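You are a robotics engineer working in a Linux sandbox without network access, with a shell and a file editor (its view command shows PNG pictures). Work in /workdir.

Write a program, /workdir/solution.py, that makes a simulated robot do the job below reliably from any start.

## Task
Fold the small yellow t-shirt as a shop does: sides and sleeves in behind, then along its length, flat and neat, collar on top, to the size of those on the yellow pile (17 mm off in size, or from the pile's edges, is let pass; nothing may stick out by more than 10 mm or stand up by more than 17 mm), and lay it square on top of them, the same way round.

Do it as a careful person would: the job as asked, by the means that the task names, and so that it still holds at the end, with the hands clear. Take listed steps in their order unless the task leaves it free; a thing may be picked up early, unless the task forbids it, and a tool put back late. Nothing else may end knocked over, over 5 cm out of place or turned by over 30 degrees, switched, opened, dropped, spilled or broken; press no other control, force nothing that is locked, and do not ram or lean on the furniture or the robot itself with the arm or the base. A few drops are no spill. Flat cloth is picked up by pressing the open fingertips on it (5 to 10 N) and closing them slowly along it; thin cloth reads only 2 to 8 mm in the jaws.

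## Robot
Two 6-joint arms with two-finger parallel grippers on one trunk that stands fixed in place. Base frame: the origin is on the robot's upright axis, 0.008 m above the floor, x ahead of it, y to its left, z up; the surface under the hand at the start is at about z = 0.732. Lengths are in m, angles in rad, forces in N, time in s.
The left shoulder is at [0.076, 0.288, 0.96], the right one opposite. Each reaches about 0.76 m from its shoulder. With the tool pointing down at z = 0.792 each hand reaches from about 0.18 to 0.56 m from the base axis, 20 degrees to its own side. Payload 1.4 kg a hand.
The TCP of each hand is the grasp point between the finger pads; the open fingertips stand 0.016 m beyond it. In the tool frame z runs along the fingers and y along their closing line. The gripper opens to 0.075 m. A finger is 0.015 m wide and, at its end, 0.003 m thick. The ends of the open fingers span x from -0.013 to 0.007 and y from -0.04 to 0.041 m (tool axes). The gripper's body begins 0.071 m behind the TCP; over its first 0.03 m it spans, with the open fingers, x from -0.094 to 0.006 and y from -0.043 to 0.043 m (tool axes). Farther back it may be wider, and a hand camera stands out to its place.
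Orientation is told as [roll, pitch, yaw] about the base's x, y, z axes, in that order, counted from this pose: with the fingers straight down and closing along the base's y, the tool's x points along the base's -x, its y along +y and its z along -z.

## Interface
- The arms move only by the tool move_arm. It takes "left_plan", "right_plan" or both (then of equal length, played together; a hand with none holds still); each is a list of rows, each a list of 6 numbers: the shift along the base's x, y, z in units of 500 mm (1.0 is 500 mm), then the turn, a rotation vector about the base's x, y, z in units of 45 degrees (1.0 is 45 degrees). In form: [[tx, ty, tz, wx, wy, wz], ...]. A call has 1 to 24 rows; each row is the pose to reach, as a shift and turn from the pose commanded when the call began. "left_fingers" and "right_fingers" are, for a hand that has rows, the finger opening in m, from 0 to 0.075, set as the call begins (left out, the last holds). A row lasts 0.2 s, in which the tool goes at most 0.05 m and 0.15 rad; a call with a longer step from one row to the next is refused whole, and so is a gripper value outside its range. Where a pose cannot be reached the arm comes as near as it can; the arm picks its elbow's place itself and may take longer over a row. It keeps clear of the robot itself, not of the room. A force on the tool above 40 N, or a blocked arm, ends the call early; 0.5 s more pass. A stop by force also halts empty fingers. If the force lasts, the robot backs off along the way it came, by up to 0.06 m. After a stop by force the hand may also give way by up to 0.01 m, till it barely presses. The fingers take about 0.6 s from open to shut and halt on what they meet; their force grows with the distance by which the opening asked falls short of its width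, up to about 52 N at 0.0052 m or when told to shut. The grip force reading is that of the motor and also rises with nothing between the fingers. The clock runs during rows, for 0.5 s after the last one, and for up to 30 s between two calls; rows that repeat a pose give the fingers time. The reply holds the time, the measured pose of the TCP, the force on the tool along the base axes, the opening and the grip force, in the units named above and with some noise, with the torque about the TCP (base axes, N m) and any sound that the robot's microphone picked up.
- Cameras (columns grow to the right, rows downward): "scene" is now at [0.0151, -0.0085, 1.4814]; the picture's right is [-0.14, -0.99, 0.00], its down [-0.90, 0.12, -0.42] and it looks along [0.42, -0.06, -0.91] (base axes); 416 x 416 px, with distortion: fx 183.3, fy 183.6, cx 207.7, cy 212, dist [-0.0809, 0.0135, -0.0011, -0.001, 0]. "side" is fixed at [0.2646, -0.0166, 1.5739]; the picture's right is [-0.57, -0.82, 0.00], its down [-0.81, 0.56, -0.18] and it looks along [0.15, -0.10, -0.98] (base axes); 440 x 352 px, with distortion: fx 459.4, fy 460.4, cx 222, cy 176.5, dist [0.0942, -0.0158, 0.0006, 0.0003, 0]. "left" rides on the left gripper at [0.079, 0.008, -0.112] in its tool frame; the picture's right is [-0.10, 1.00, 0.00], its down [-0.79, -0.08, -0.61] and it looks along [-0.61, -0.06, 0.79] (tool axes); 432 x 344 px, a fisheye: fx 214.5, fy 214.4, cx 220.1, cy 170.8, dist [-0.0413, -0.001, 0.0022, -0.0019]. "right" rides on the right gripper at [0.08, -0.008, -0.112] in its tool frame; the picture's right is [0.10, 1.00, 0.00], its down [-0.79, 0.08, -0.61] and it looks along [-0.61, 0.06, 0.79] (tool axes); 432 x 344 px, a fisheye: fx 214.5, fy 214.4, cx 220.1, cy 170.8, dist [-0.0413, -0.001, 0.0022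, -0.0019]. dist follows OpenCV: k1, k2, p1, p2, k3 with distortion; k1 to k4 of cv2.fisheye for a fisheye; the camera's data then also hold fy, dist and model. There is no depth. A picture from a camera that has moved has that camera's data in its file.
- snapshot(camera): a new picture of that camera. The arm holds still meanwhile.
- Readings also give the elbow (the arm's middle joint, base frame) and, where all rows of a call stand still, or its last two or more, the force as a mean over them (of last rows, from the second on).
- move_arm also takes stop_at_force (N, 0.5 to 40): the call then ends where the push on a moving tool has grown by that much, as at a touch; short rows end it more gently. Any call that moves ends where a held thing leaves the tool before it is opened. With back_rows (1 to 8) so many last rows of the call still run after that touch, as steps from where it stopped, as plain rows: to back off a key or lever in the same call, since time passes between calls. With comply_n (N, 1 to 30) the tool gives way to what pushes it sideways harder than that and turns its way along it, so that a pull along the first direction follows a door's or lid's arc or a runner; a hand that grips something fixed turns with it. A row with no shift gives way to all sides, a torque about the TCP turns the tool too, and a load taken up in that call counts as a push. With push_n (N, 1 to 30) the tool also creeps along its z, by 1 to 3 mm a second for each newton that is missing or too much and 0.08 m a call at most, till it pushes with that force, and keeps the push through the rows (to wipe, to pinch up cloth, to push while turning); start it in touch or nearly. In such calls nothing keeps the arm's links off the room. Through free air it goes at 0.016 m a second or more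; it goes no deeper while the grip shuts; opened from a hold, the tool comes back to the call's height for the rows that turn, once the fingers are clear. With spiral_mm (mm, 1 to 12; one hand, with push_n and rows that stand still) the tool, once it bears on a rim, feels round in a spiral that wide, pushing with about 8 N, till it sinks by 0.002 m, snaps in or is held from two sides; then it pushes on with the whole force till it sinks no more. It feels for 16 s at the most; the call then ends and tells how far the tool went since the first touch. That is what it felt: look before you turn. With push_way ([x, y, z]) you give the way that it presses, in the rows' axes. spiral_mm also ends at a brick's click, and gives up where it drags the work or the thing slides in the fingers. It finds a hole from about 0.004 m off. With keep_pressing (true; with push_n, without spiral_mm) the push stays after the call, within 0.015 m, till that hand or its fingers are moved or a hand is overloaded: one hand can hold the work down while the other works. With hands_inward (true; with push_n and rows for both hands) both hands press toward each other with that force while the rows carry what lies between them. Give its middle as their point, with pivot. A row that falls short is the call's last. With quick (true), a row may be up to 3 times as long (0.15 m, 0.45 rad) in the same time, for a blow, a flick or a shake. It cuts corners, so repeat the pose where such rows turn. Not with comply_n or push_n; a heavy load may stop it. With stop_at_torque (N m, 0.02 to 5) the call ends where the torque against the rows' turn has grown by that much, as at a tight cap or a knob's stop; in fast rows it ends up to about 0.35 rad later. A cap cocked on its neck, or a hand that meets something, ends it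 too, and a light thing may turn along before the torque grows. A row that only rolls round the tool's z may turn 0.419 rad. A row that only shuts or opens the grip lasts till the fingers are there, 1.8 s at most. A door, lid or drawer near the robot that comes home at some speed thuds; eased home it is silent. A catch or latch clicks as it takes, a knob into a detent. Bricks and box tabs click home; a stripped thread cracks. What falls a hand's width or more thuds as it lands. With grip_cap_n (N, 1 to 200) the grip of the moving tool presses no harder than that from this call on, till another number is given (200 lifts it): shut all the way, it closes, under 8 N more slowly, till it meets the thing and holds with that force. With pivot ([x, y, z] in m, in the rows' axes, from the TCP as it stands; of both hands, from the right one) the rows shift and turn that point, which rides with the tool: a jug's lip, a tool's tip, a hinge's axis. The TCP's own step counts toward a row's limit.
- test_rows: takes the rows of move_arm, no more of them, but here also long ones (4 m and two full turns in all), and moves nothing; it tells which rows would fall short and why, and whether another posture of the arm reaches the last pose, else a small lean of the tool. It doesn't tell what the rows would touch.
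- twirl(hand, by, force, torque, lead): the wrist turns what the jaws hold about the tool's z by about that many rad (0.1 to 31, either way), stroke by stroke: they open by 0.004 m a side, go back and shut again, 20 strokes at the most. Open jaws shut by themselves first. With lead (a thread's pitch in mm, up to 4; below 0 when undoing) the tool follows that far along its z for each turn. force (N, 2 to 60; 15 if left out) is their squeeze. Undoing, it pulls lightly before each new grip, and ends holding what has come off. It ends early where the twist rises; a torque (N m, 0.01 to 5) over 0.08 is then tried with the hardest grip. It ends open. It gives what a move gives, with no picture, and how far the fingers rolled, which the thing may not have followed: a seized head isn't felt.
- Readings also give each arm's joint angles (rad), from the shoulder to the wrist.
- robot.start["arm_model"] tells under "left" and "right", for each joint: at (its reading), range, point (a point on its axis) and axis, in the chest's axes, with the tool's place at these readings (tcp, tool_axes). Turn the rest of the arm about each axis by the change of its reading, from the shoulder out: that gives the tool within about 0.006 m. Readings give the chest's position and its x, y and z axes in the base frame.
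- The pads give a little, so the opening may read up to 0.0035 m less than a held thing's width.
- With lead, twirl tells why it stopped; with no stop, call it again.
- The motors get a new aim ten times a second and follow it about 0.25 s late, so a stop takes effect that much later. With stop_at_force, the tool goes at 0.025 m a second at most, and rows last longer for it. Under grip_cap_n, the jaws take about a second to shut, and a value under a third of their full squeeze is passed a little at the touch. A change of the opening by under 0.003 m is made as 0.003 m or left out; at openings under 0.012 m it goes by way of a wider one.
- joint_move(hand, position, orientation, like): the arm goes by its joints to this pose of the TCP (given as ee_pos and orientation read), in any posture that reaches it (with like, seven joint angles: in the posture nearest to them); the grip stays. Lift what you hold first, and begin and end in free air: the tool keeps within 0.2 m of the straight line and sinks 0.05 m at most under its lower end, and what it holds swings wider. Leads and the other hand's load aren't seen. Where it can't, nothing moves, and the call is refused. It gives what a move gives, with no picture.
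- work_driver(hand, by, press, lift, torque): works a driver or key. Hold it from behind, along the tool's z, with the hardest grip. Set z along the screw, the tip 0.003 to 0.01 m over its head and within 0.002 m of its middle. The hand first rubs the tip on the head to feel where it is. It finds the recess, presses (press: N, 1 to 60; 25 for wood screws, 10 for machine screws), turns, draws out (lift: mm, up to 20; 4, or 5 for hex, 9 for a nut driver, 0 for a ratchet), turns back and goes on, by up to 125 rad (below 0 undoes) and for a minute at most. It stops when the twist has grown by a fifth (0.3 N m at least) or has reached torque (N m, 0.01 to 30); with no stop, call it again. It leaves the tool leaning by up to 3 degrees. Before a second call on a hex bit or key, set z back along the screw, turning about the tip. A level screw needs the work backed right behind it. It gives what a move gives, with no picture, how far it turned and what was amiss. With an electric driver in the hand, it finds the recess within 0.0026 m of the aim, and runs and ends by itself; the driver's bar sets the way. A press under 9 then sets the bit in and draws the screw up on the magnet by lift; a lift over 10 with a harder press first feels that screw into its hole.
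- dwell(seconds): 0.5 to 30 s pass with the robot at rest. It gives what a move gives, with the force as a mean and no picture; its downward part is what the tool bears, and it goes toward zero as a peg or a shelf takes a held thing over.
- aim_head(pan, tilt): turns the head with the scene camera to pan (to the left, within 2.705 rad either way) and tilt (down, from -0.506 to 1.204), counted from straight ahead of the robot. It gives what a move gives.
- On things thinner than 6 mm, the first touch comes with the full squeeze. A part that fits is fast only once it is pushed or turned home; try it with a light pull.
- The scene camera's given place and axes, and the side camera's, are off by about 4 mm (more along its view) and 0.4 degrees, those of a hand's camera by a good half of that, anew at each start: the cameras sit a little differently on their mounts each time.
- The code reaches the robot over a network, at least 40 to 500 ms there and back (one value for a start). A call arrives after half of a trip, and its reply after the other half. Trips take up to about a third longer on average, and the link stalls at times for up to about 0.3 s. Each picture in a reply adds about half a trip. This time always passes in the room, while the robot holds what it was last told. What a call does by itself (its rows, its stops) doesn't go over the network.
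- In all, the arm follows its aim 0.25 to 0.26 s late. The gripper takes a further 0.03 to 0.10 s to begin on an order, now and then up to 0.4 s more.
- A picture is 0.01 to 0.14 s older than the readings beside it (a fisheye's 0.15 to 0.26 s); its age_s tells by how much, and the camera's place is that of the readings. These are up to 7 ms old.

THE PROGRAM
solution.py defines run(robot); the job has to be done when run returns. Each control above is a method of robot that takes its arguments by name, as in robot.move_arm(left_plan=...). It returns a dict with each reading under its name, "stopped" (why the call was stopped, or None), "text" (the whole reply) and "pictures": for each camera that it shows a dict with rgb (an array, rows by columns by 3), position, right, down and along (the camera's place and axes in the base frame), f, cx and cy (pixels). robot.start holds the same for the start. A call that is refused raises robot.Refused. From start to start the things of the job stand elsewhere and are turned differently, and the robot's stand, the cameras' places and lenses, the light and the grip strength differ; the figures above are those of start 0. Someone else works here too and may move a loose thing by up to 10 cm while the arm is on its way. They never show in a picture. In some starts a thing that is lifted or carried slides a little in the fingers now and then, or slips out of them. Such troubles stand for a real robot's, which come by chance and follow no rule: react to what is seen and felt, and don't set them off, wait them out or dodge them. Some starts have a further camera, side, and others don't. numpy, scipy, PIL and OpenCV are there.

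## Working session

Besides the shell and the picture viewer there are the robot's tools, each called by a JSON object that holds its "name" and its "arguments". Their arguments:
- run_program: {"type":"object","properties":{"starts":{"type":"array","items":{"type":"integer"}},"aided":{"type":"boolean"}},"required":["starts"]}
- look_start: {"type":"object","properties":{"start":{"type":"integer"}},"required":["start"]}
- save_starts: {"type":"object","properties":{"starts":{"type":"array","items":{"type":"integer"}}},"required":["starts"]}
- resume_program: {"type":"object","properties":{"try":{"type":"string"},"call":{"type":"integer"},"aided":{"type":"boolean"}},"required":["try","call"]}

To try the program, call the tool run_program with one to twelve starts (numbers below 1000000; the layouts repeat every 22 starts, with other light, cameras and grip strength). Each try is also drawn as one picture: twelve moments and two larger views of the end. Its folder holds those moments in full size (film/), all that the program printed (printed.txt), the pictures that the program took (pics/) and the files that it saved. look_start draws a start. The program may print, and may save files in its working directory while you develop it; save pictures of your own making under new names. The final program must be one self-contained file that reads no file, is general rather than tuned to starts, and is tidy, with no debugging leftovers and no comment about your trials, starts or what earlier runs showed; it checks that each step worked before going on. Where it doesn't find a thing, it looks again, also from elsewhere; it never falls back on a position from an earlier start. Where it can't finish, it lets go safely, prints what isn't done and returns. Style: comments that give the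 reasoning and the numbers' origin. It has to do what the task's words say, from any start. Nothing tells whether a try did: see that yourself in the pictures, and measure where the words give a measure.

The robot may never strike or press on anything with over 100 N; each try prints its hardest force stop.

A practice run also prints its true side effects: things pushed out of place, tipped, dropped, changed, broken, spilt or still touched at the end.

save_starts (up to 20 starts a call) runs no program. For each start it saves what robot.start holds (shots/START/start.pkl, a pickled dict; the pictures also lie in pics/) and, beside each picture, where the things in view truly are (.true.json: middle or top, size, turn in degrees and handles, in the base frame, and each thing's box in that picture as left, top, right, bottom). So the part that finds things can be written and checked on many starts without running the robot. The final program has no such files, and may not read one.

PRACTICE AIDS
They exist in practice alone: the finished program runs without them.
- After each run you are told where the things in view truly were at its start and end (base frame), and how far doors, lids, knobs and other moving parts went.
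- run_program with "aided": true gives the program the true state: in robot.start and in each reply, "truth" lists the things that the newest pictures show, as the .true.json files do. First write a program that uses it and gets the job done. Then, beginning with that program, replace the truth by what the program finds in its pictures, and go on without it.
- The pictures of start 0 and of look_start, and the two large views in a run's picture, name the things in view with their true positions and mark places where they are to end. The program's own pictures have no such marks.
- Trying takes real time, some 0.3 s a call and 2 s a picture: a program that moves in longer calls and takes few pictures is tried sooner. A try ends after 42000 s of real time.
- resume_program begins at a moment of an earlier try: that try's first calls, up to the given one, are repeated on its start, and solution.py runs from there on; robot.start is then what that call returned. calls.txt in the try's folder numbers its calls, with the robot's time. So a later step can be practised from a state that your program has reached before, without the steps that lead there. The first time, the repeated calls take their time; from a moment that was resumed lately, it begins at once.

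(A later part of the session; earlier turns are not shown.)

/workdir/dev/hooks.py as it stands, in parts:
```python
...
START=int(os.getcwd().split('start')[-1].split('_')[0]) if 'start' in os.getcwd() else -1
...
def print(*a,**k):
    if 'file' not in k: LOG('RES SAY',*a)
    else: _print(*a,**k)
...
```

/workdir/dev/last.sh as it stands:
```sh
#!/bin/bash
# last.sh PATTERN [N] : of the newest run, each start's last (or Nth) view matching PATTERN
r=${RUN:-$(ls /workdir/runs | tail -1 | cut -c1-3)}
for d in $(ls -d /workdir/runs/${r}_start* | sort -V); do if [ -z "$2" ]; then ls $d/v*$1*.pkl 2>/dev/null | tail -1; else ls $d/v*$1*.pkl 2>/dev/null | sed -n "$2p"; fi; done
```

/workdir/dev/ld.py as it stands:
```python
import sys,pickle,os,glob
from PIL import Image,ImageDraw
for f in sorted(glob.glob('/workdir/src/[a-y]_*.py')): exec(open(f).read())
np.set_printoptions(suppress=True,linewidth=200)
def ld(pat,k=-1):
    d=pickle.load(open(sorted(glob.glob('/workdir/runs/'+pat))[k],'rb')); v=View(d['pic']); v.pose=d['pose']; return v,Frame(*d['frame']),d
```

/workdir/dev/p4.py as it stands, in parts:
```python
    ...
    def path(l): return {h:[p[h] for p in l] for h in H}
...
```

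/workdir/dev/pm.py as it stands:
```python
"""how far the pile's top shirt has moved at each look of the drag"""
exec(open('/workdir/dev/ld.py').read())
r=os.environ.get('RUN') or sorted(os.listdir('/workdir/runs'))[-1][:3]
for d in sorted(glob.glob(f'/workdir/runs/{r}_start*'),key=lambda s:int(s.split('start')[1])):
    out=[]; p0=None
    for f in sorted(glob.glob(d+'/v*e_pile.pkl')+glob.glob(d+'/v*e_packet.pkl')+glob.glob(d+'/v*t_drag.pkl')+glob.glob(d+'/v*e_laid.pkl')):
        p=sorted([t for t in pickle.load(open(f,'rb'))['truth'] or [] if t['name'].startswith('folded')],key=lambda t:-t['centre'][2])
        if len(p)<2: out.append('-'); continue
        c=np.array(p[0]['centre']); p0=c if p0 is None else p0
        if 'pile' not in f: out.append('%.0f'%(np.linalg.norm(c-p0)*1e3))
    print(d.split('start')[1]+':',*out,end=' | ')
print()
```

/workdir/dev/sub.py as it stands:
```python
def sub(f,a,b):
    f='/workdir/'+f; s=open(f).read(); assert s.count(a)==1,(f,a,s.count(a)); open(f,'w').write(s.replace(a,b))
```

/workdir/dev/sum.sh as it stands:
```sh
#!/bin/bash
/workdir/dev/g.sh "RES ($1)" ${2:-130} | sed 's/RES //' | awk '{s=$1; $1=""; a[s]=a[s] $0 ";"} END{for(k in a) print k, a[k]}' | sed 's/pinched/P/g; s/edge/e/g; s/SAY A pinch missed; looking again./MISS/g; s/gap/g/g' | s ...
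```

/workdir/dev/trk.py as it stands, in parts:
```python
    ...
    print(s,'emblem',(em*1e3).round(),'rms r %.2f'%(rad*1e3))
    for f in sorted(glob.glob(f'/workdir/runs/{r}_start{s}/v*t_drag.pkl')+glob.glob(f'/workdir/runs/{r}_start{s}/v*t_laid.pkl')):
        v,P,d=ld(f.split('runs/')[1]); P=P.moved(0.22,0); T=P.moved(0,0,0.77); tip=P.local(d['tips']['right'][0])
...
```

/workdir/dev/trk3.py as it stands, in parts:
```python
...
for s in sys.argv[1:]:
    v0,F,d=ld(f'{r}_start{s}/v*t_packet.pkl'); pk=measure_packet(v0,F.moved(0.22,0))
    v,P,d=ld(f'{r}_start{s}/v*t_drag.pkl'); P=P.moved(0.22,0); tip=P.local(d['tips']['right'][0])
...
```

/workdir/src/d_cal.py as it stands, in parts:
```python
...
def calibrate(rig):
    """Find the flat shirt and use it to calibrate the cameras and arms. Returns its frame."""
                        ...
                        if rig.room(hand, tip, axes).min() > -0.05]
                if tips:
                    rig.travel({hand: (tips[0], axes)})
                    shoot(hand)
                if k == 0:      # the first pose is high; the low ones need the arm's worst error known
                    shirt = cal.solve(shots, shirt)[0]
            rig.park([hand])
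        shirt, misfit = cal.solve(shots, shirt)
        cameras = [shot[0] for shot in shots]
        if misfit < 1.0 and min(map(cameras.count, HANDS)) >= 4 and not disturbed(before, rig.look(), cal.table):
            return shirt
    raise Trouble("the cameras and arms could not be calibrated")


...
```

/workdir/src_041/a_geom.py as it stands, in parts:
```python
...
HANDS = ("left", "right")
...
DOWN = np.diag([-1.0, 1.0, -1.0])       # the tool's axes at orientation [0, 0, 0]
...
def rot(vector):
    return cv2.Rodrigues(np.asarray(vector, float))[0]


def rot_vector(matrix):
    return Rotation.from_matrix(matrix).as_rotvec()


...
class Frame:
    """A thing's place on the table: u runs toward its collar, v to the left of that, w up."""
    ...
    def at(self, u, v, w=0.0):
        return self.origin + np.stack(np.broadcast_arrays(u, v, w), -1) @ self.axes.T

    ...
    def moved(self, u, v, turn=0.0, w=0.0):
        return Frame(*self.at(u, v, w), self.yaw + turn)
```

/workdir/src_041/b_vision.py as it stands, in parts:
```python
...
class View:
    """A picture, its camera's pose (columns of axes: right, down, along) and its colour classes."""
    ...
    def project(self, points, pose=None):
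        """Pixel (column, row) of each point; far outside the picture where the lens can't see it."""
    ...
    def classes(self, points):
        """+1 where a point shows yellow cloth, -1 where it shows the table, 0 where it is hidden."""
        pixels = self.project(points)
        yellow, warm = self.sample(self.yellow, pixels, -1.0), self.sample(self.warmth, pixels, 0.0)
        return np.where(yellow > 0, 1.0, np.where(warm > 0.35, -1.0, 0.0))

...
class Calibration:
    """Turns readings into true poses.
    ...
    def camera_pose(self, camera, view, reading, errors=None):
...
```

{"name": "run_program", "arguments": {"starts": [1,2,3,4,5,6,14,15,16,17,18,21], "aided": true}}

```text
start 1: the program ran to its end; ended at 286 s after 146 calls; force stops 0; side effects: none; picture: runs/043_start1/film.png
truly, at the start (base frame, m): small yellow t-shirt middle [0.501, 0.154, 0.733], its own corners (two of the hem, then the upper outer ends) [[0.296, -0.044, 0.733], [0.248, 0.285, 0.733], [0.578, 0.42, 0.734], [0.651, -0.079, 0.734]], the middle of its top edge [0.702, 0.183, 0.733], 100% lying open; folded yellow t-shirt middle [0.5, -0.231, 0.762], turned -101.0 degrees; folded yellow t-shirt middle [0.508, -0.226, 0.741], turned -104.0 degrees
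truly, at the end (base frame, m): small yellow t-shirt middle [0.472, -0.217, 0.785], its own corners (two of the hem, then the upper outer ends) [[0.563, -0.208, 0.783], [0.544, -0.256, 0.778], [0.464, -0.218, 0.778], [0.506, -0.272, 0.793]], the middle of its top edge [0.583, -0.235, 0.774], 27% lying open

start 2: the program ran to its end; ended at 304 s after 172 calls; force stops 0; side effects: none; picture: runs/043_start2/film.png
truly, at the start (base frame, m): small yellow t-shirt middle [0.496, 0.045, 0.738], its own corners (two of the hem, then the upper outer ends) [[0.252, -0.105, 0.738], [0.276, 0.227, 0.738], [0.628, 0.288, 0.739], [0.592, -0.215, 0.739]], the middle of its top edge [0.698, 0.03, 0.737], 100% lying open; folded yellow t-shirt middle [0.414, -0.427, 0.767], turned -99.0 degrees; folded yellow t-shirt middle [0.424, -0.427, 0.746], turned -101.0 degrees
truly, at the end (base frame, m): small yellow t-shirt middle [0.404, -0.421, 0.789], its own corners (two of the hem, then the upper outer ends) [[0.505, -0.406, 0.785], [0.496, -0.448, 0.785], [0.407, -0.416, 0.782], [0.439, -0.475, 0.794]], the middle of its top edge [0.51, -0.439, 0.781], 28% lying open; folded yellow t-shirt middle [0.414, -0.427, 0.767], turned -99.0 degrees; folded yellow t-shirt middle [0.424, -0.427, 0.746], turned -101.0 degrees

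start 3: the program ran to its end; ended at 197 s after 130 calls; force stops 0; side effects: none; picture: runs/043_start3/film.png
truly, at the start (base frame, m): small yellow t-shirt middle [0.476, 0.031, 0.744], its own corners (two of the hem, then the upper outer ends) [[0.241, -0.131, 0.743], [0.247, 0.202, 0.743], [0.595, 0.281, 0.744], [0.586, -0.223, 0.744]], the middle of its top edge [0.678, 0.028, 0.743], 100% lying open; folded yellow t-shirt middle [0.375, -0.425, 0.772], turned -81.0 degrees; folded yellow t-shirt middle [0.386, -0.413, 0.751], turned -83.0 degrees
truly, at the end (base frame, m): small yellow t-shirt middle [0.476, 0.031, 0.744], its own corners (two of the hem, then the upper outer ends) [[0.241, -0.131, 0.743], [0.247, 0.202, 0.743], [0.595, 0.281, 0.744], [0.586, -0.223, 0.744]], the middle of its top edge [0.678, 0.028, 0.743], 100% lying open; folded yellow t-shirt middle [0.375, -0.425, 0.772], turned -81.0 degrees; folded yellow t-shirt middle [0.386, -0.413, 0.751], turned -83.0 degrees

start 4: the program ran to its end; ended at 187 s after 103 calls; force stops 0; side effects: none; picture: runs/043_start4/film.png
truly, at the start (base frame, m): small yellow t-shirt middle [0.431, -0.02, 0.745], its own corners (two of the hem, then the upper outer ends) [[0.196, -0.182, 0.744], [0.203, 0.151, 0.744], [0.55, 0.229, 0.744], [0.54, -0.275, 0.745]], the middle of its top edge [0.634, -0.025, 0.744], 100% lying open; folded yellow t-shirt middle [0.369, -0.49, 0.773], turned -87.0 degrees; folded yellow t-shirt middle [0.381, -0.483, 0.752], turned -90.0 degrees
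truly, at the end (base frame, m): small yellow t-shirt middle [0.356, -0.485, 0.795], its own corners (two of the hem, then the upper outer ends) [[0.431, -0.404, 0.789], [0.451, -0.523, 0.789], [0.375, -0.47, 0.789], [0.399, -0.503, 0.794]], the middle of its top edge [0.464, -0.485, 0.786], 29% lying open; folded yellow t-shirt middle [0.369, -0.491, 0.773], turned -87.0 degrees; folded yellow t-shirt middle [0.381, -0.483, 0.752], turned -90.0 degrees

start 5: the program ran to its end; ended at 301 s after 161 calls; force stops 0; side effects: none; picture: runs/043_start5/film.png
truly, at the start (base frame, m): small yellow t-shirt middle [0.449, -0.039, 0.747], its own corners (two of the hem, then the upper outer ends) [[0.208, -0.193, 0.746], [0.226, 0.139, 0.746], [0.576, 0.207, 0.747], [0.55, -0.297, 0.747]], the middle of its top edge [0.651, -0.05, 0.746], 100% lying open; folded yellow t-shirt middle [0.436, -0.504, 0.775], turned -74.0 degrees; folded yellow t-shirt middle [0.446, -0.493, 0.754], turned -77.0 degrees
truly, at the end (base frame, m): small yellow t-shirt middle [0.427, -0.508, 0.799], its own corners (two of the hem, then the upper outer ends) [[0.501, -0.442, 0.792], [0.527, -0.517, 0.791], [0.43, -0.479, 0.793], [0.473, -0.516, 0.803]], the middle of its top edge [0.531, -0.481, 0.791], 27% lying open; folded yellow t-shirt middle [0.436, -0.504, 0.775], turned -74.0 degrees; folded yellow t-shirt middle [0.446, -0.493, 0.754], turned -77.0 degrees

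start 6: the program ran to its end; ended at 280 s after 150 calls; force stops 0; side effects: none; picture: runs/043_start6/film.png
truly, at the start (base frame, m): small yellow t-shirt middle [0.57, 0.146, 0.737], its own corners (two of the hem, then the upper outer ends) [[0.367, -0.055, 0.736], [0.315, 0.274, 0.737], [0.643, 0.413, 0.737], [0.722, -0.085, 0.737]], the middle of its top edge [0.77, 0.178, 0.736], 100% lying open
truly, at the end (base frame, m): small yellow t-shirt middle [0.548, -0.317, 0.789], its own corners (two of the hem, then the upper outer ends) [[0.617, -0.228, 0.782], [0.644, -0.327, 0.781], [0.58, -0.26, 0.791], [0.595, -0.343, 0.794]], the middle of its top edge [0.646, -0.281, 0.784], 26% lying open

start 14: the program ran to its end; ended at 190 s after 130 calls; force stops 0; side effects: none; picture: runs/043_start14/film.png
truly, at the start (base frame, m): small yellow t-shirt middle [0.523, -0.033, 0.741], its own corners (two of the hem, then the upper outer ends) [[0.318, -0.232, 0.74], [0.269, 0.098, 0.741], [0.599, 0.233, 0.742], [0.673, -0.266, 0.741]], the middle of its top edge [0.723, -0.003, 0.74], 100% lying open; folded yellow t-shirt middle [0.543, -0.463, 0.77], turned -81.0 degrees; folded yellow t-shirt middle [0.554, -0.451, 0.748], turned -84.0 degrees
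truly, at the end (base frame, m): small yellow t-shirt middle [0.523, -0.033, 0.741], its own corners (two of the hem, then the upper outer ends) [[0.318, -0.232, 0.74], [0.269, 0.098, 0.741], [0.599, 0.233, 0.742], [0.673, -0.266, 0.741]], the middle of its top edge [0.723, -0.003, 0.74], 100% lying open

start 15: the program ran to its end; ended at 243 s after 130 calls; force stops 0; side effects: none; picture: runs/043_start15/film.png
truly, at the start (base frame, m): small yellow t-shirt middle [0.507, -0.111, 0.736], its own corners (two of the hem, then the upper outer ends) [[0.248, -0.232, 0.735], [0.31, 0.096, 0.735], [0.667, 0.115, 0.736], [0.572, -0.381, 0.736]], the middle of its top edge [0.706, -0.149, 0.735], 100% lying open; folded yellow t-shirt middle [0.356, -0.585, 0.764], turned -126.0 degrees; folded yellow t-shirt middle [0.365, -0.582, 0.743], turned -129.0 degrees
truly, at the end (base frame, m): small yellow t-shirt middle [0.349, -0.572, 0.787], its own corners (two of the hem, then the upper outer ends) [[0.437, -0.607, 0.782], [0.383, -0.664, 0.78], [0.356, -0.565, 0.78], [0.362, -0.625, 0.792]], the middle of its top edge [0.434, -0.637, 0.778], 27% lying open; folded yellow t-shirt middle [0.356, -0.585, 0.764], turned -126.0 degrees; folded yellow t-shirt middle [0.365, -0.582, 0.743], turned -129.0 degrees

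start 16: the program ran to its end; ended at 228 s after 144 calls; force stops 0; side effects: none; picture: runs/043_start16/film.png
truly, at the start (base frame, m): small yellow t-shirt middle [0.437, 0.082, 0.738], its own corners (two of the hem, then the upper outer ends) [[0.175, -0.031, 0.738], [0.246, 0.295, 0.738], [0.603, 0.304, 0.739], [0.495, -0.189, 0.739]], the middle of its top edge [0.635, 0.039, 0.737], 100% lying open; folded yellow t-shirt middle [0.365, -0.341, 0.767], turned -96.0 degrees; folded yellow t-shirt middle [0.375, -0.345, 0.746], turned -99.0 degrees
truly, at the end (base frame, m): small yellow t-shirt middle [0.362, -0.339, 0.789], its own corners (two of the hem, then the upper outer ends) [[0.445, -0.289, 0.782], [0.441, -0.387, 0.782], [0.384, -0.315, 0.783], [0.408, -0.376, 0.796]], the middle of its top edge [0.47, -0.355, 0.779], 28% lying open; folded yellow t-shirt middle [0.364, -0.342, 0.767], turned -96.0 degrees; folded yellow t-shirt middle [0.375, -0.345, 0.746], turned -99.0 degrees

start 17: the program ran to its end; ended at 365 s after 178 calls; force stops 0; side effects: none; picture: runs/043_start17/film.png
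truly, at the start (base frame, m): small yellow t-shirt middle [0.464, 0.092, 0.744], its own corners (two of the hem, then the upper outer ends) [[0.219, -0.055, 0.743], [0.247, 0.277, 0.743], [0.6, 0.333, 0.744], [0.557, -0.17, 0.744]], the middle of its top edge [0.666, 0.074, 0.743], 100% lying open; folded yellow t-shirt middle [0.488, -0.368, 0.772], turned -89.0 degrees; folded yellow t-shirt middle [0.498, -0.367, 0.751], turned -91.0 degrees
truly, at the end (base frame, m): small yellow t-shirt middle [0.473, -0.359, 0.795], its own corners (two of the hem, then the upper outer ends) [[0.562, -0.316, 0.788], [0.569, -0.388, 0.788], [0.465, -0.347, 0.787], [0.513, -0.391, 0.802]], the middle of its top edge [0.578, -0.365, 0.789], 27% lying open

start 18: the program ran to its end; ended at 295 s after 170 calls; force stops 0; side effects: none; picture: runs/043_start18/film.png
truly, at the start (base frame, m): small yellow t-shirt middle [0.495, 0.086, 0.746], its own corners (two of the hem, then the upper outer ends) [[0.294, -0.116, 0.745], [0.239, 0.212, 0.746], [0.566, 0.354, 0.747], [0.65, -0.144, 0.746]], the middle of its top edge [0.695, 0.12, 0.745], 100% lying open; folded yellow t-shirt middle [0.407, -0.403, 0.775], turned -73.0 degrees; folded yellow t-shirt middle [0.417, -0.391, 0.753], turned -75.0 degrees
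truly, at the end (base frame, m): small yellow t-shirt middle [0.395, -0.408, 0.798], its own corners (two of the hem, then the upper outer ends) [[0.46, -0.316, 0.791], [0.495, -0.404, 0.791], [0.383, -0.416, 0.791], [0.452, -0.438, 0.806]], the middle of its top edge [0.496, -0.372, 0.79], 26% lying open; folded yellow t-shirt middle [0.407, -0.403, 0.775], turned -73.0 degrees; folded yellow t-shirt middle [0.417, -0.391, 0.753], turned -75.0 degrees

start 21: the program ran to its end; ended at 291 s after 163 calls; force stops 0; side effects: none; picture: runs/043_start21/film.png
truly, at the start (base frame, m): small yellow t-shirt middle [0.482, 0.057, 0.733], its own corners (two of the hem, then the upper outer ends) [[0.211, -0.032, 0.733], [0.311, 0.286, 0.733], [0.667, 0.264, 0.734], [0.516, -0.218, 0.734]], the middle of its top edge [0.675, -0.004, 0.733], 100% lying open; folded yellow t-shirt middle [0.343, -0.442, 0.762], turned -98.0 degrees; folded yellow t-shirt middle [0.353, -0.441, 0.741], turned -101.0 degrees
truly, at the end (base frame, m): small yellow t-shirt middle [0.336, -0.434, 0.785], its own corners (two of the hem, then the upper outer ends) [[0.428, -0.424, 0.779], [0.426, -0.468, 0.778], [0.358, -0.4, 0.782], [0.382, -0.47, 0.789]], the middle of its top edge [0.443, -0.453, 0.778], 26% lying open; folded yellow t-shirt middle [0.343, -0.442, 0.762], turned -98.0 degrees; folded yellow t-shirt middle [0.353, -0.441, 0.741], turned -101.0 degrees
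```

```bash
cd /workdir; dev/sum.sh 'FAIL|SAY|fold|packet|end' 200 | sed 's/emblem [^;]*;/;/g' | cut -c1-300; python3 dev/land.py; python3 dev/pm.py; dev/sum.sh 'at ' | sed 's/at //g' | cut -c1-230; python3 dev/fan.py | awk '{printf "%s:%s..%s  ",$1,$7,$NF}'; W=156 python3 dev/top.py $(dev/last.sh t_packet) / $(dev/last.sh t_laid)
```

```text
1  fold 26 187 [0 9]; packet 220 [176 186] [-2 0] -0.8 ; end [-17 18]; packet 222 [174 193] [-16 2] -1.4 ;
2  fold 26 184 [-11 -9]; packet 221 [179 188] [3 2] -1.1 ; end [-5 1]; packet 218 [181 198] [0 3] 0.4 ;
3  FAIL Trouble('the cameras and arms could not be calibrated') | run:1359 main:1362 begin:1330 calibrate:706;
4  fold 26 177 [-4 -14]; packet 221 [190 201] [-2 -8] -1.8 ; end [-7 1]; packet 213 [190 205] [-2 2] 4.8 ;
5  fold 26 183 [-5 -5]; packet 211 [180 190] [0 5] -1.0 ; end [-10 -4]; packet 211 [181 197] [1 -3] 3.0 ;
6  fold 26 180 [-21 -3]; packet 221 [180 187] [4 2] 0.8 ; end [-15 10]; packet 224 [172 190] [-9 0] 2.0 ;
14  FAIL Trouble('the cameras and arms could not be calibrated') | run:1359 main:1362 begin:1330 calibrate:706;
15  fold 26 181 [-12 -3]; packet 217 [178 192] [2 1] 0.9 ; end [-7 2]; packet 212 [175 189] [-4 2] 2.1 ;
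16  fold 26 182 [1 -3]; packet 216 [182 198] [2 4] 0.5 ; end [-6 -7]; packet 211 [184 196] [4 -3] 2.0 ;
17  fold 26 182 [-13 -12]; packet 220 [178 190] [13 7] 1.8 ; end [-7 4]; packet 213 [181 193] [-5 5] 2.2 ;
18  fold 26 183 [-14 -6]; packet 217 [172 191] [2 5] -1.2 ; end [-11 -1]; packet 215 [178 188] [-2 -3] 1.8 ;
21  fold 26 182 [-5 -8]; packet 215 [172 194] [0 5] 0.4 ; end [-4 -2]; packet 210 [174 188] [2 2] 3.1 ;
   1 fold u -131 -126 ( 1.8°) L  93  93 R  -76  -76 neck  82  12 hem  57  48 top 32 gap 8.1 pile [0 0] 0
   2 fold u -112 -103 ( 3.0°) L  95 105 R  -77  -83 neck  97   3 hem  87  84 top 34 gap 6.0 pile [0 0] 0
3 -
   4 fold u -116 -102 ( 4.6°) L  91 117 R  -91  -83 neck  95   1 hem  66  80 top 35 gap 5.8 pile [ 0 -1] 0
   5 fold u -111  -99 ( 4.4°) L  83  97 R  -86  -90 neck  98  -4 hem  80  84 top 35 gap 7.0 pile [0 0] 0
   6 fold u -129 -114 ( 5.2°) L  81  96 R  -83  -91 neck  79   0 hem  70  61 top 37 gap 6.5 pile [0 0] 0
14 -
  15 fold u -114 -105 ( 3.2°) L  90  99 R  -77  -87 neck  94   4 hem  78  68 top 35 gap 5.8 pile [0 0] 0
  16 fold u -103  -98 ( 1.7°) L  86  97 R  -86  -93 neck 107  -2 hem  75  81 top 35 gap 5.7 pile [-1 -1] 0
  17 fold u -118 -106 ( 4.1°) L  93 105 R  -75  -80 neck  90   1 hem  75  81 top 31 gap 6.2 pile [0 0] 0
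  18 fold u -116  -97 ( 6.7°) L  76  91 R  -87  -83 neck  94   4 hem  76  84 top 37 gap 7.6 pile [0 0] 0
  21 fold u -110  -96 ( 4.8°) L  84 100 R  -76  -85 neck 101   3 hem  82  86 top 35 gap 5.3 pile [0 0] 0
1: - - 0 16 16 16 16 16 - | 2: 0 0 0 0 0 0 0 | 3: | 4: 0 1 1 1 1 1 1 1 | 5: 0 0 0 0 0 0 0 | 6: - - 0 0 0 0 0 0 0 - | 14: | 15: 0 0 0 0 0 0 0 | 16: 0 0 0 1 1 1 1 1 | 17: - - 0 0 0 0 0 0 - | 18: 0 0 0 0 0 0 0 | 21: 0 0 0 0 0 0 0 | 
1  [106 6 56] 28.7 -48; [78 -4 40] 25.1 -52; [47 -17 30] 26.9 -68; [16 -26 21] 27.2 -78; [-10 18 19] 0.1 18.0;
2  [102 2 29] 15.9 -27.6; [76 -15 15] 17.2 -47; [45 -16 7] 13.2 -40; [14 -15 3] 10.7 -35; [1 5 6] 0.6 3.8;
4  [109 0 15] 9.0 -17.7; [81 -7 6] 7.7 -22.0; [53 -4 6] 5.7 -15.0; [25 -11 4] 8.7 -28.2; [10 -7 3] 5.6 -17.8; [-1 2 1] -0.6 2.8;
5  [104 -10 10] 11.6 -31; [75 -9 -3] 3.4 -15.2; [46 3 -3] -3.3 8.8; [19 6 -1] -4.2 13.8; [-3 0 0] 0.6 -1.5;
6  [106 3 32] 16.8 -26.2; [81 -14 19] 18.8 -46; [49 -16 13] 16.5 -45; [19 -28 4] 18.5 -61; [-6 9 12] 1.6 5.9; [-8 12 13] 0.2 11.9;
15  [102 6 26] 11.2 -15.0; [75 -13 14] 15.4 -41; [44 -16 7] 12.9 -40; [15 -14 3] 10.2 -34; [0 2 0] -1.0 3.7;
16  [107 -12 6] 10.0 -31; [79 -8 -7] 0.8 -9.4; [49 7 -2] -5.0 16.5; [21 3 -4] -3.9 10.5; [12 6 -5] -6.4 18.3; [-2 -5 -4] 0.3 -5.2;
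17  [99 2 30] 16.3 -27.3; [74 -17 14] 17.9 -49; [45 -15 7] 12.6 -37; [17 -15 4] 10.9 -35; [-3 6 6] 0.4 4.8;
18  [101 -2 15] 9.5 -18.4; [74 -7 9] 9.3 -23.6; [46 -9 7] 9.0 -24.9; [17 -16 1] 9.5 -32; [-2 0 -1] -1.0 2.2;
21  [106 -7 7] 8.2 -21.8; [78 -5 0] 3.1 -10.7; [48 -1 0] 0.2 -1.0; [19 1 0] -0.4 1.7; [1 0 -1] -0.3 0.1;
1:-0/30/h44..(-30°)-14/30/h34  2:-3/19/h41..(-16°)-17/11/h36  3:..3  4:2/29/h47..(-4°)-15/20/h38  5:2/20/h42..(-15°)-10/16/h38  6:-1/14/h44..(-16°)-13/13/h36  14:..14  15:-3/22/h42..(-8°)-15/21/h37  16:11/30/h42..(-21°)3/29/h39  17:-10/16/h43..(-17°)-26/11/h33  18:-4/19/h47..(-6°)-17/12/h39  21:3/21/h42..(-9°)-14/16/h37  
```

View /tmp/a.png

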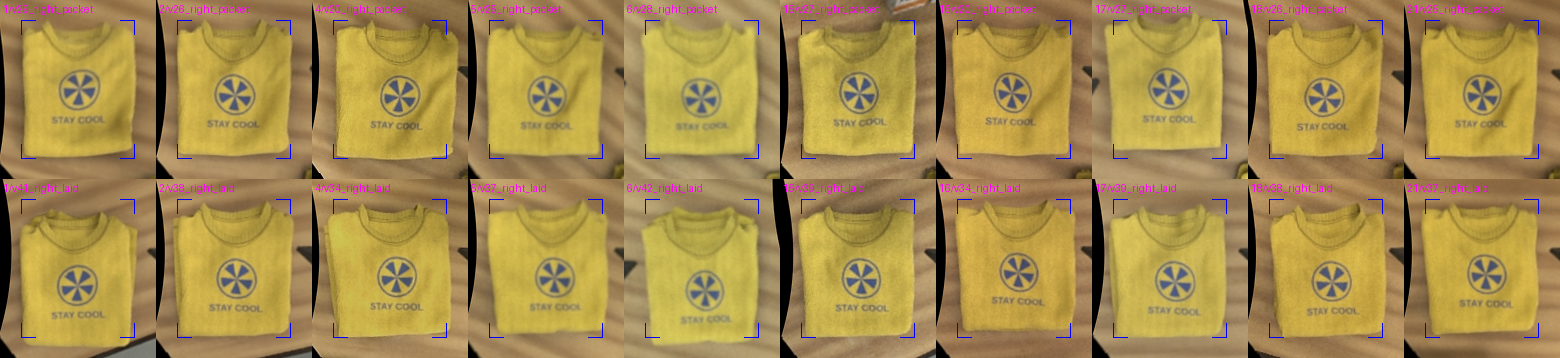

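```bash
cd /workdir && ls runs/043_start3/pics | head -8; ls runs/043_start3/pics | wc -l; cat runs/043_start3/pics/$(ls runs/043_start3/pics | grep left.json | sed -n 2p) | tr -d ' \n' | cut -c1-600; echo; head -12 runs/043_start3/calls.txt | cut -c1-150; cat dev/caltest.py | head -30; python3 - <<'E'
exec(open('/workdir/dev/ld.py').read())
import json
for s in (3,14,2):
    fs=sorted(glob.glob(f'runs/043_start{s}/pics/*scene.png'))[:7]; print(s,[os.path.basename(f)[:3] for f in fs])
E
```

```text
000_left.json
000_left.png
000_right.json
000_right.png
000_scene.json
000_scene.png
000_side.json
000_side.png
134
{"position":[0.3476,0.2017,1.0496],"right":[0.4355,0.9001,0.0105],"down":[0.6178,-0.3074,0.7237],"along":[0.6547,-0.3087,-0.69],"f":214.5,"cx":220.1,"cy":170.8,"fy":214.4,"dist":[-0.0413,-0.001,0.0022,-0.0019],"model":"fisheye","age_s":0.166}

1 3.8 s move_arm
2 5.3 s aim_head
3 5.6 s snapshot
4 7.5 s aim_head
5 7.8 s snapshot
6 10.2 s aim_head
7 10.4 s snapshot
8 12.4 s aim_head
9 12.7 s snapshot
10 16.7 s move_arm
11 17.0 s snapshot
12 19.2 s move_arm
import pickle,time
exec(open('/workdir/src/a_geom.py').read()); exec(open('/workdir/src/b_vision.py').read())
np.set_printoptions(suppress=True,linewidth=220)
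ref=pickle.load(open('/tmp/cal.pkl','rb'))
for s in (4,19,13,41,8):
    t0=time.time()
    truth,scene,data=pickle.load(open(f'runs/006_start{s}/cal.pkl','rb')); t=truth[0]
    c=np.array(t['own_corners']); o=(c[0]+c[1])/2; v=(c[1]-c[0]+c[2]-c[3]); T=Frame(o[0],o[1],o[2]-0.003,np.arctan2(v[1],v[0])-np.pi/2)
    cal=Calibration(); shirt,share=search_shirt(View(scene[0]),cal.table)
    shots=[]
    for p in scene[:3]:
        v=View(p); shots.append(('scene',v,None,cal.match(v,shirt)))
    for h in HANDS:
        for k,(hh,r,pic,q) in enumerate([d for d in data if d[0]==h][:7]):
            rd=(np.array(r[h+'_ee_pos']),Rotation.from_euler('xyz',r[h+'_orientation']).as_matrix()@DOWN)
            v=View(pic); v.pose=cal.camera_pose(h,v,rd); m=cal.match(v,shirt)
            if m is None: print('nomatch'); continue
            shots.append((h,v,rd,m))
            if k==0: shirt,rms=cal.solve(shots,shirt)
    shirt,rms=cal.solve(shots,shirt)
    print(s,round(share,2),round(rms,2),((shirt.origin-T.origin)*1e3).round(1),round(np.degrees(shirt.yaw-T.yaw),2),'time',round(time.time()-t0,1))
    for h in HANDS:
        E=[]
        for d in ref[(s,h)]:
            if d['res']>0.32 or d['n']<105: continue
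            p,R=cal.true_pose(h,d['p'],d['R']); 
            E.append([*(shirt.local(p)-T.local(d['p']+d['x'][:3]))*1e3,*np.degrees(rot_vector(shirt.axes.T@R@(T.axes.T@rot(d['x'][3:])@d['R']).T))])
        print('   ',h,np.mean(E,0).round(1),np.std(E,0).round(1),(cal.errors[h][:3]*1e3).round(1),cal.errors[h][17].round(3))
3 ['000', '004', '006', '008', '010', '054', '056']
14 ['000', '004', '006', '008', '010', '054', '056']
2 ['000', '003', '005', '007', '009', '052', '054']
```

```bash
cd /workdir && cat > dev/recal.py <<'E'
"""recal.py RUN START : replay the calibration on a try's saved pictures"""
exec(open('/workdir/dev/ld.py').read())
import json
def NOTE(*a): print(*a)
def pic(f): d=json.load(open(f[:-4]+'.json')); d['rgb']=np.array(Image.open(f).convert('RGB')); d['file']=f; return d
S0=pickle.load(open('/workdir/shots/0/start.pkl','rb')); MOUNT={}
for h in HANDS:
    A=Rotation.from_euler('xyz',S0[h+'_orientation']).as_matrix()@DOWN; p,R=View(S0['pictures'][h]).told; MOUNT[h]=(A.T@(p-S0[h+'_ee_pos']),A.T@R)
class Fake(Rig):
    def __init__(s,d):
        s.files=[f for f in sorted(glob.glob(d+'/pics/*.png')) if '/000_' not in f]; s.cal=Calibration(); s.pile=None; s.rd={}; s.views=[]
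    def face(s,p): pass
    def travel(s,*a,**k): pass
    def park(s,*a): pass
    def reading(s,h): return s.rd[h]
    def look(s,camera='scene'):
        while camera not in s.files[0]: s.files.pop(0)
        v=View(pic(s.files.pop(0))); s.views.append(v)
        if camera in HANDS: A=rot(rot_vector(v.told[1]@MOUNT[camera][1].T)); s.rd[camera]=(v.told[0]-A@MOUNT[camera][0],A)
        v.pose=s.cal.camera_pose(camera,v,s.rd.get(camera)); return v
if __name__=='__main__':
    rig=Fake(f'/workdir/runs/{sys.argv[1]}_start{sys.argv[2]}')
    m,so,di=Calibration.match,Calibration.solve,disturbed
    def match(v,s): r=m(v,s); print(os.path.basename(v.lens['file'])[:5],r and len(r[0]),end=' '); return r
    def solve(s,*a): r=so(s,*a); print('misfit %.2f'%r[1]); return r
    def disturbed(*a): print('disturbed',di(*a)); raise KeyError
    Calibration.match,Calibration.solve=staticmethod(match),solve
    try: calibrate(rig)
    except (KeyError,Trouble): pass
E
for s in 3 14; do python3 dev/recal.py 043 $s | head -4; done
```

```text
006_s 203 008_s 202 010_s 201 012_l 155 misfit 0.36
015_l 97 017_l 157 020_l 128 022_l 89 025_l 146 027_l 135 030_l 163 034_r 156 misfit 0.31
036_r 101 039_r 148 041_r 139 044_r 96 046_r 159 049_r 94 051_r 169 misfit 0.29
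disturbed True
006_s 202 008_s 201 010_s 201 012_l 166 misfit 0.29
015_l 111 017_l 152 020_l 130 022_l 107 025_l 133 027_l 130 029_l 155 034_r 160 misfit 0.26
036_r 100 039_r 149 041_r 118 044_r 107 046_r 132 049_r 150 051_r 148 misfit 0.25
disturbed True
```

```bash
cd /workdir && python3 - <<'E'
__name__='x'
exec(open('dev/recal.py').read())
rows=[]
for s in (3,14):
    a,b=(View(pic(f'runs/043_start{s}/pics/{n}_scene.png')) for n in('010','054'))
    grid = Frame(0, 0, 0.74, 0).at(np.arange(0.15, 0.85, 0.003)[:, None], np.arange(-0.8, 0.6, 0.003), 0.01)
    ca,cb=a.classes(grid),b.classes(grid)
    r=[cv2.remap(np.uint8(v.rgb),*np.moveaxis(v.project(grid).astype(np.float32),-1,0),1) for v in(a,b)]
    rows.append(np.hstack([x[::-1,::-1] for x in r+[np.uint8(np.dstack([ca,cb,cb])*100+100)]]))
Image.fromarray(np.vstack(rows)).save('/tmp/a.png')
E
```

```text
(no output)
```

View /tmp/a.png

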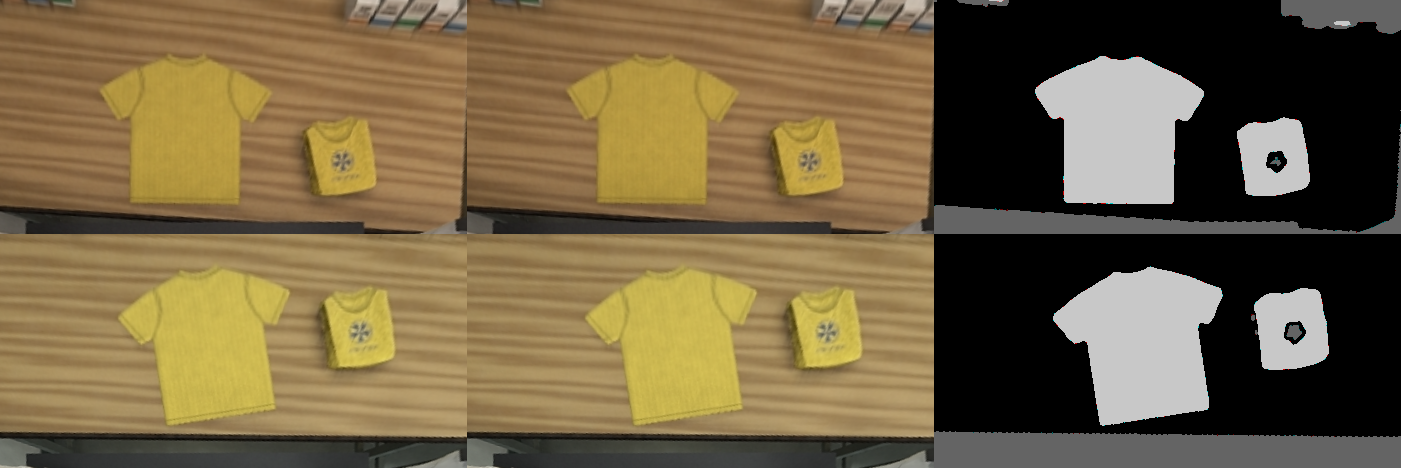

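```bash
cd /workdir && python3 - <<'E'
exec(open('dev/sub.py').read())
sub('src/d_cal.py','''        cameras = [shot[0] for shot in shots]
''','''        cameras, before.pose = [shot[0] for shot in shots], cal.camera_pose("scene", before, None)
''')
E
for s in 3 14; do python3 dev/recal.py 043 $s | sed -n 4p; done
cat > dev/ce.py <<'E'
"""the look before the flip, at its end, and the packet from above, per start"""
exec(open('/workdir/dev/ld.py').read())
cols=[]; W=int(os.environ.get('W',130)); q=0.26/W
def rect(v,F,u0,u1,z):
    uv=v.project(F.at(np.arange(u1,u0,-q)[:,None],-(np.arange(W)-W/2)*q,z)).astype(np.float32); a=cv2.remap(v.lens['rgb'],uv[...,0],uv[...,1],2); a=(a*(210/np.percentile(a[...,0],90))).clip(0,255).astype(np.uint8)
    for s in(-1,1): a[::4,int(W/2+s*0.09/q)]=(0,0,255)
    return a
for rs in sys.argv[1:]:
    r,s=rs.split(':'); v,F,d=ld(f'{r}_start{s}/v*cend.pkl'); G=F.moved(0.305,0,np.pi); v0=ld(f'{r}_start{s}/v*_len.pkl')[0]
    v2,F2,_=ld(f'{r}_start{s}/v*t_packet.pkl'); v3,F3,_=ld(f'{r}_start{s}/v*t_laid.pkl')
    a=np.vstack([rect(v0,G,-0.03,0.42,0.006),rect(v,G,-0.06,0.22,0.006),rect(v2,F2.moved(0.22,0,np.pi),-0.14,0.14,0.014),rect(v3,F3.moved(0.22,0,np.pi),-0.14,0.14,0.014)]); cv2.putText(a,rs,(3,10),0,0.4,(255,0,255)); cols.append(a)
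Image.fromarray(np.hstack(cols)).save('/tmp/a.png')
E
python3 dev/ce.py 043:{2,4,5,15,16,17,18} 042:{12,13,10,4} 041:12
```

```text
disturbed False
disturbed False
```

View /tmp/a.png

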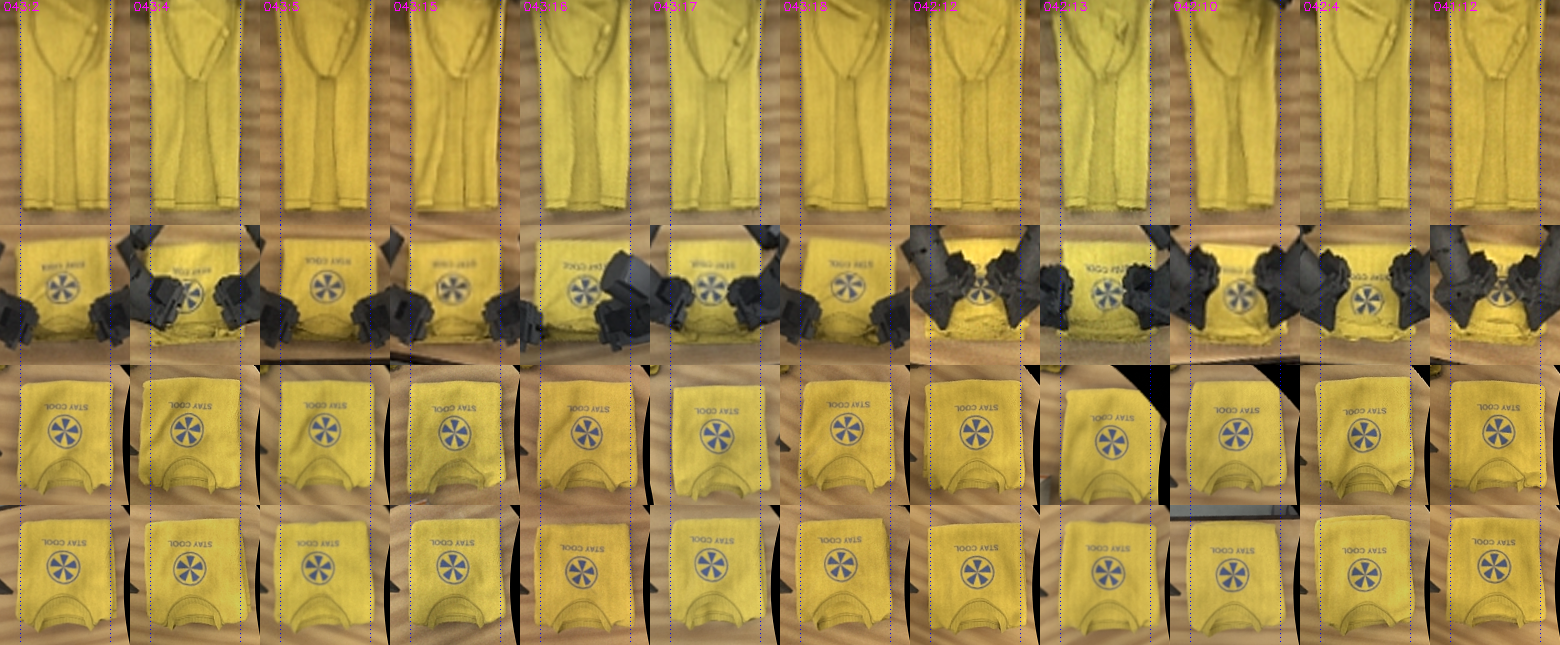

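```bash
cd /workdir && python3 - <<'E'
exec(open('dev/ld.py').read())
v,F,d=ld('043_start15/v*e_laid.pkl')
for t in d['truth']:
    if 'shirt' in t['name']: print({k:x for k,x in t.items() if k!='box'})
import json
S=set()
for s in range(24):
    for f in glob.glob(f'shots/{s}/pics/*scene.true.json'):
        j=json.load(open(f)); j=j if isinstance(j,list) else j.get('things',j)
        S|={tuple(t['size']) for t in j if t['name'].startswith('folded')}
print(S)
v,F,d=ld('043_start15/v*t_pile.pkl'); p=sorted([t for t in d['truth'] if t['name'].startswith('folded')],key=lambda t:-t['centre'][2])[0]
P=Frame(*p['centre'][:2],p['foot_top_z'][1]-0.005,np.radians(p['yaw']+90)); g=0.15-np.arange(400)*0.00075
ims=[]
for v,w in((v,0),(ld('043_start15/v*t_laid.pkl')[0],0.014)):
    uv=v.project(P.at(g[:,None],g,w)).astype(np.float32); a=cv2.remap(v.lens['rgb'],uv[...,0],uv[...,1],2); cv2.rectangle(a,(74,47),(326,353),(0,0,255)); ims.append(a)
a=ld('043_start15/v*t_drag.pkl',0)[0].lens['rgb'][::-1,::-1]; ims.append(cv2.resize(a,(502,400)))
Image.fromarray(np.hstack(ims)).save('/tmp/a.png')
E
```

```text
{'name': 'small yellow t-shirt', 'centre': [0.349, -0.572, 0.787], 'corners': [[0.226, -0.586, 0.796], [0.379, -0.709, 0.792], [0.479, -0.552, 0.776], [0.317, -0.445, 0.79]], 'top_z': 0.81, 'own_corners': [[0.437, -0.607, 0.782], [0.383, -0.664, 0.78], [0.356, -0.565, 0.78], [0.362, -0.625, 0.792]], 'lies_open': 0.27, 'neck': [0.434, -0.637, 0.778]}
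{'name': 'folded yellow t-shirt', 'centre': [0.356, -0.585, 0.764], 'size': [0.189, 0.229, 0.021], 'yaw': -126.0, 'tilt': 0, 'foot_top_z': [0.754, 0.775]}
{'name': 'folded yellow t-shirt', 'centre': [0.365, -0.582, 0.743], 'size': [0.189, 0.229, 0.021], 'yaw': -129.0, 'tilt': 0, 'foot_top_z': [0.731, 0.756]}
{(0.189, 0.229, 0.021)}
```

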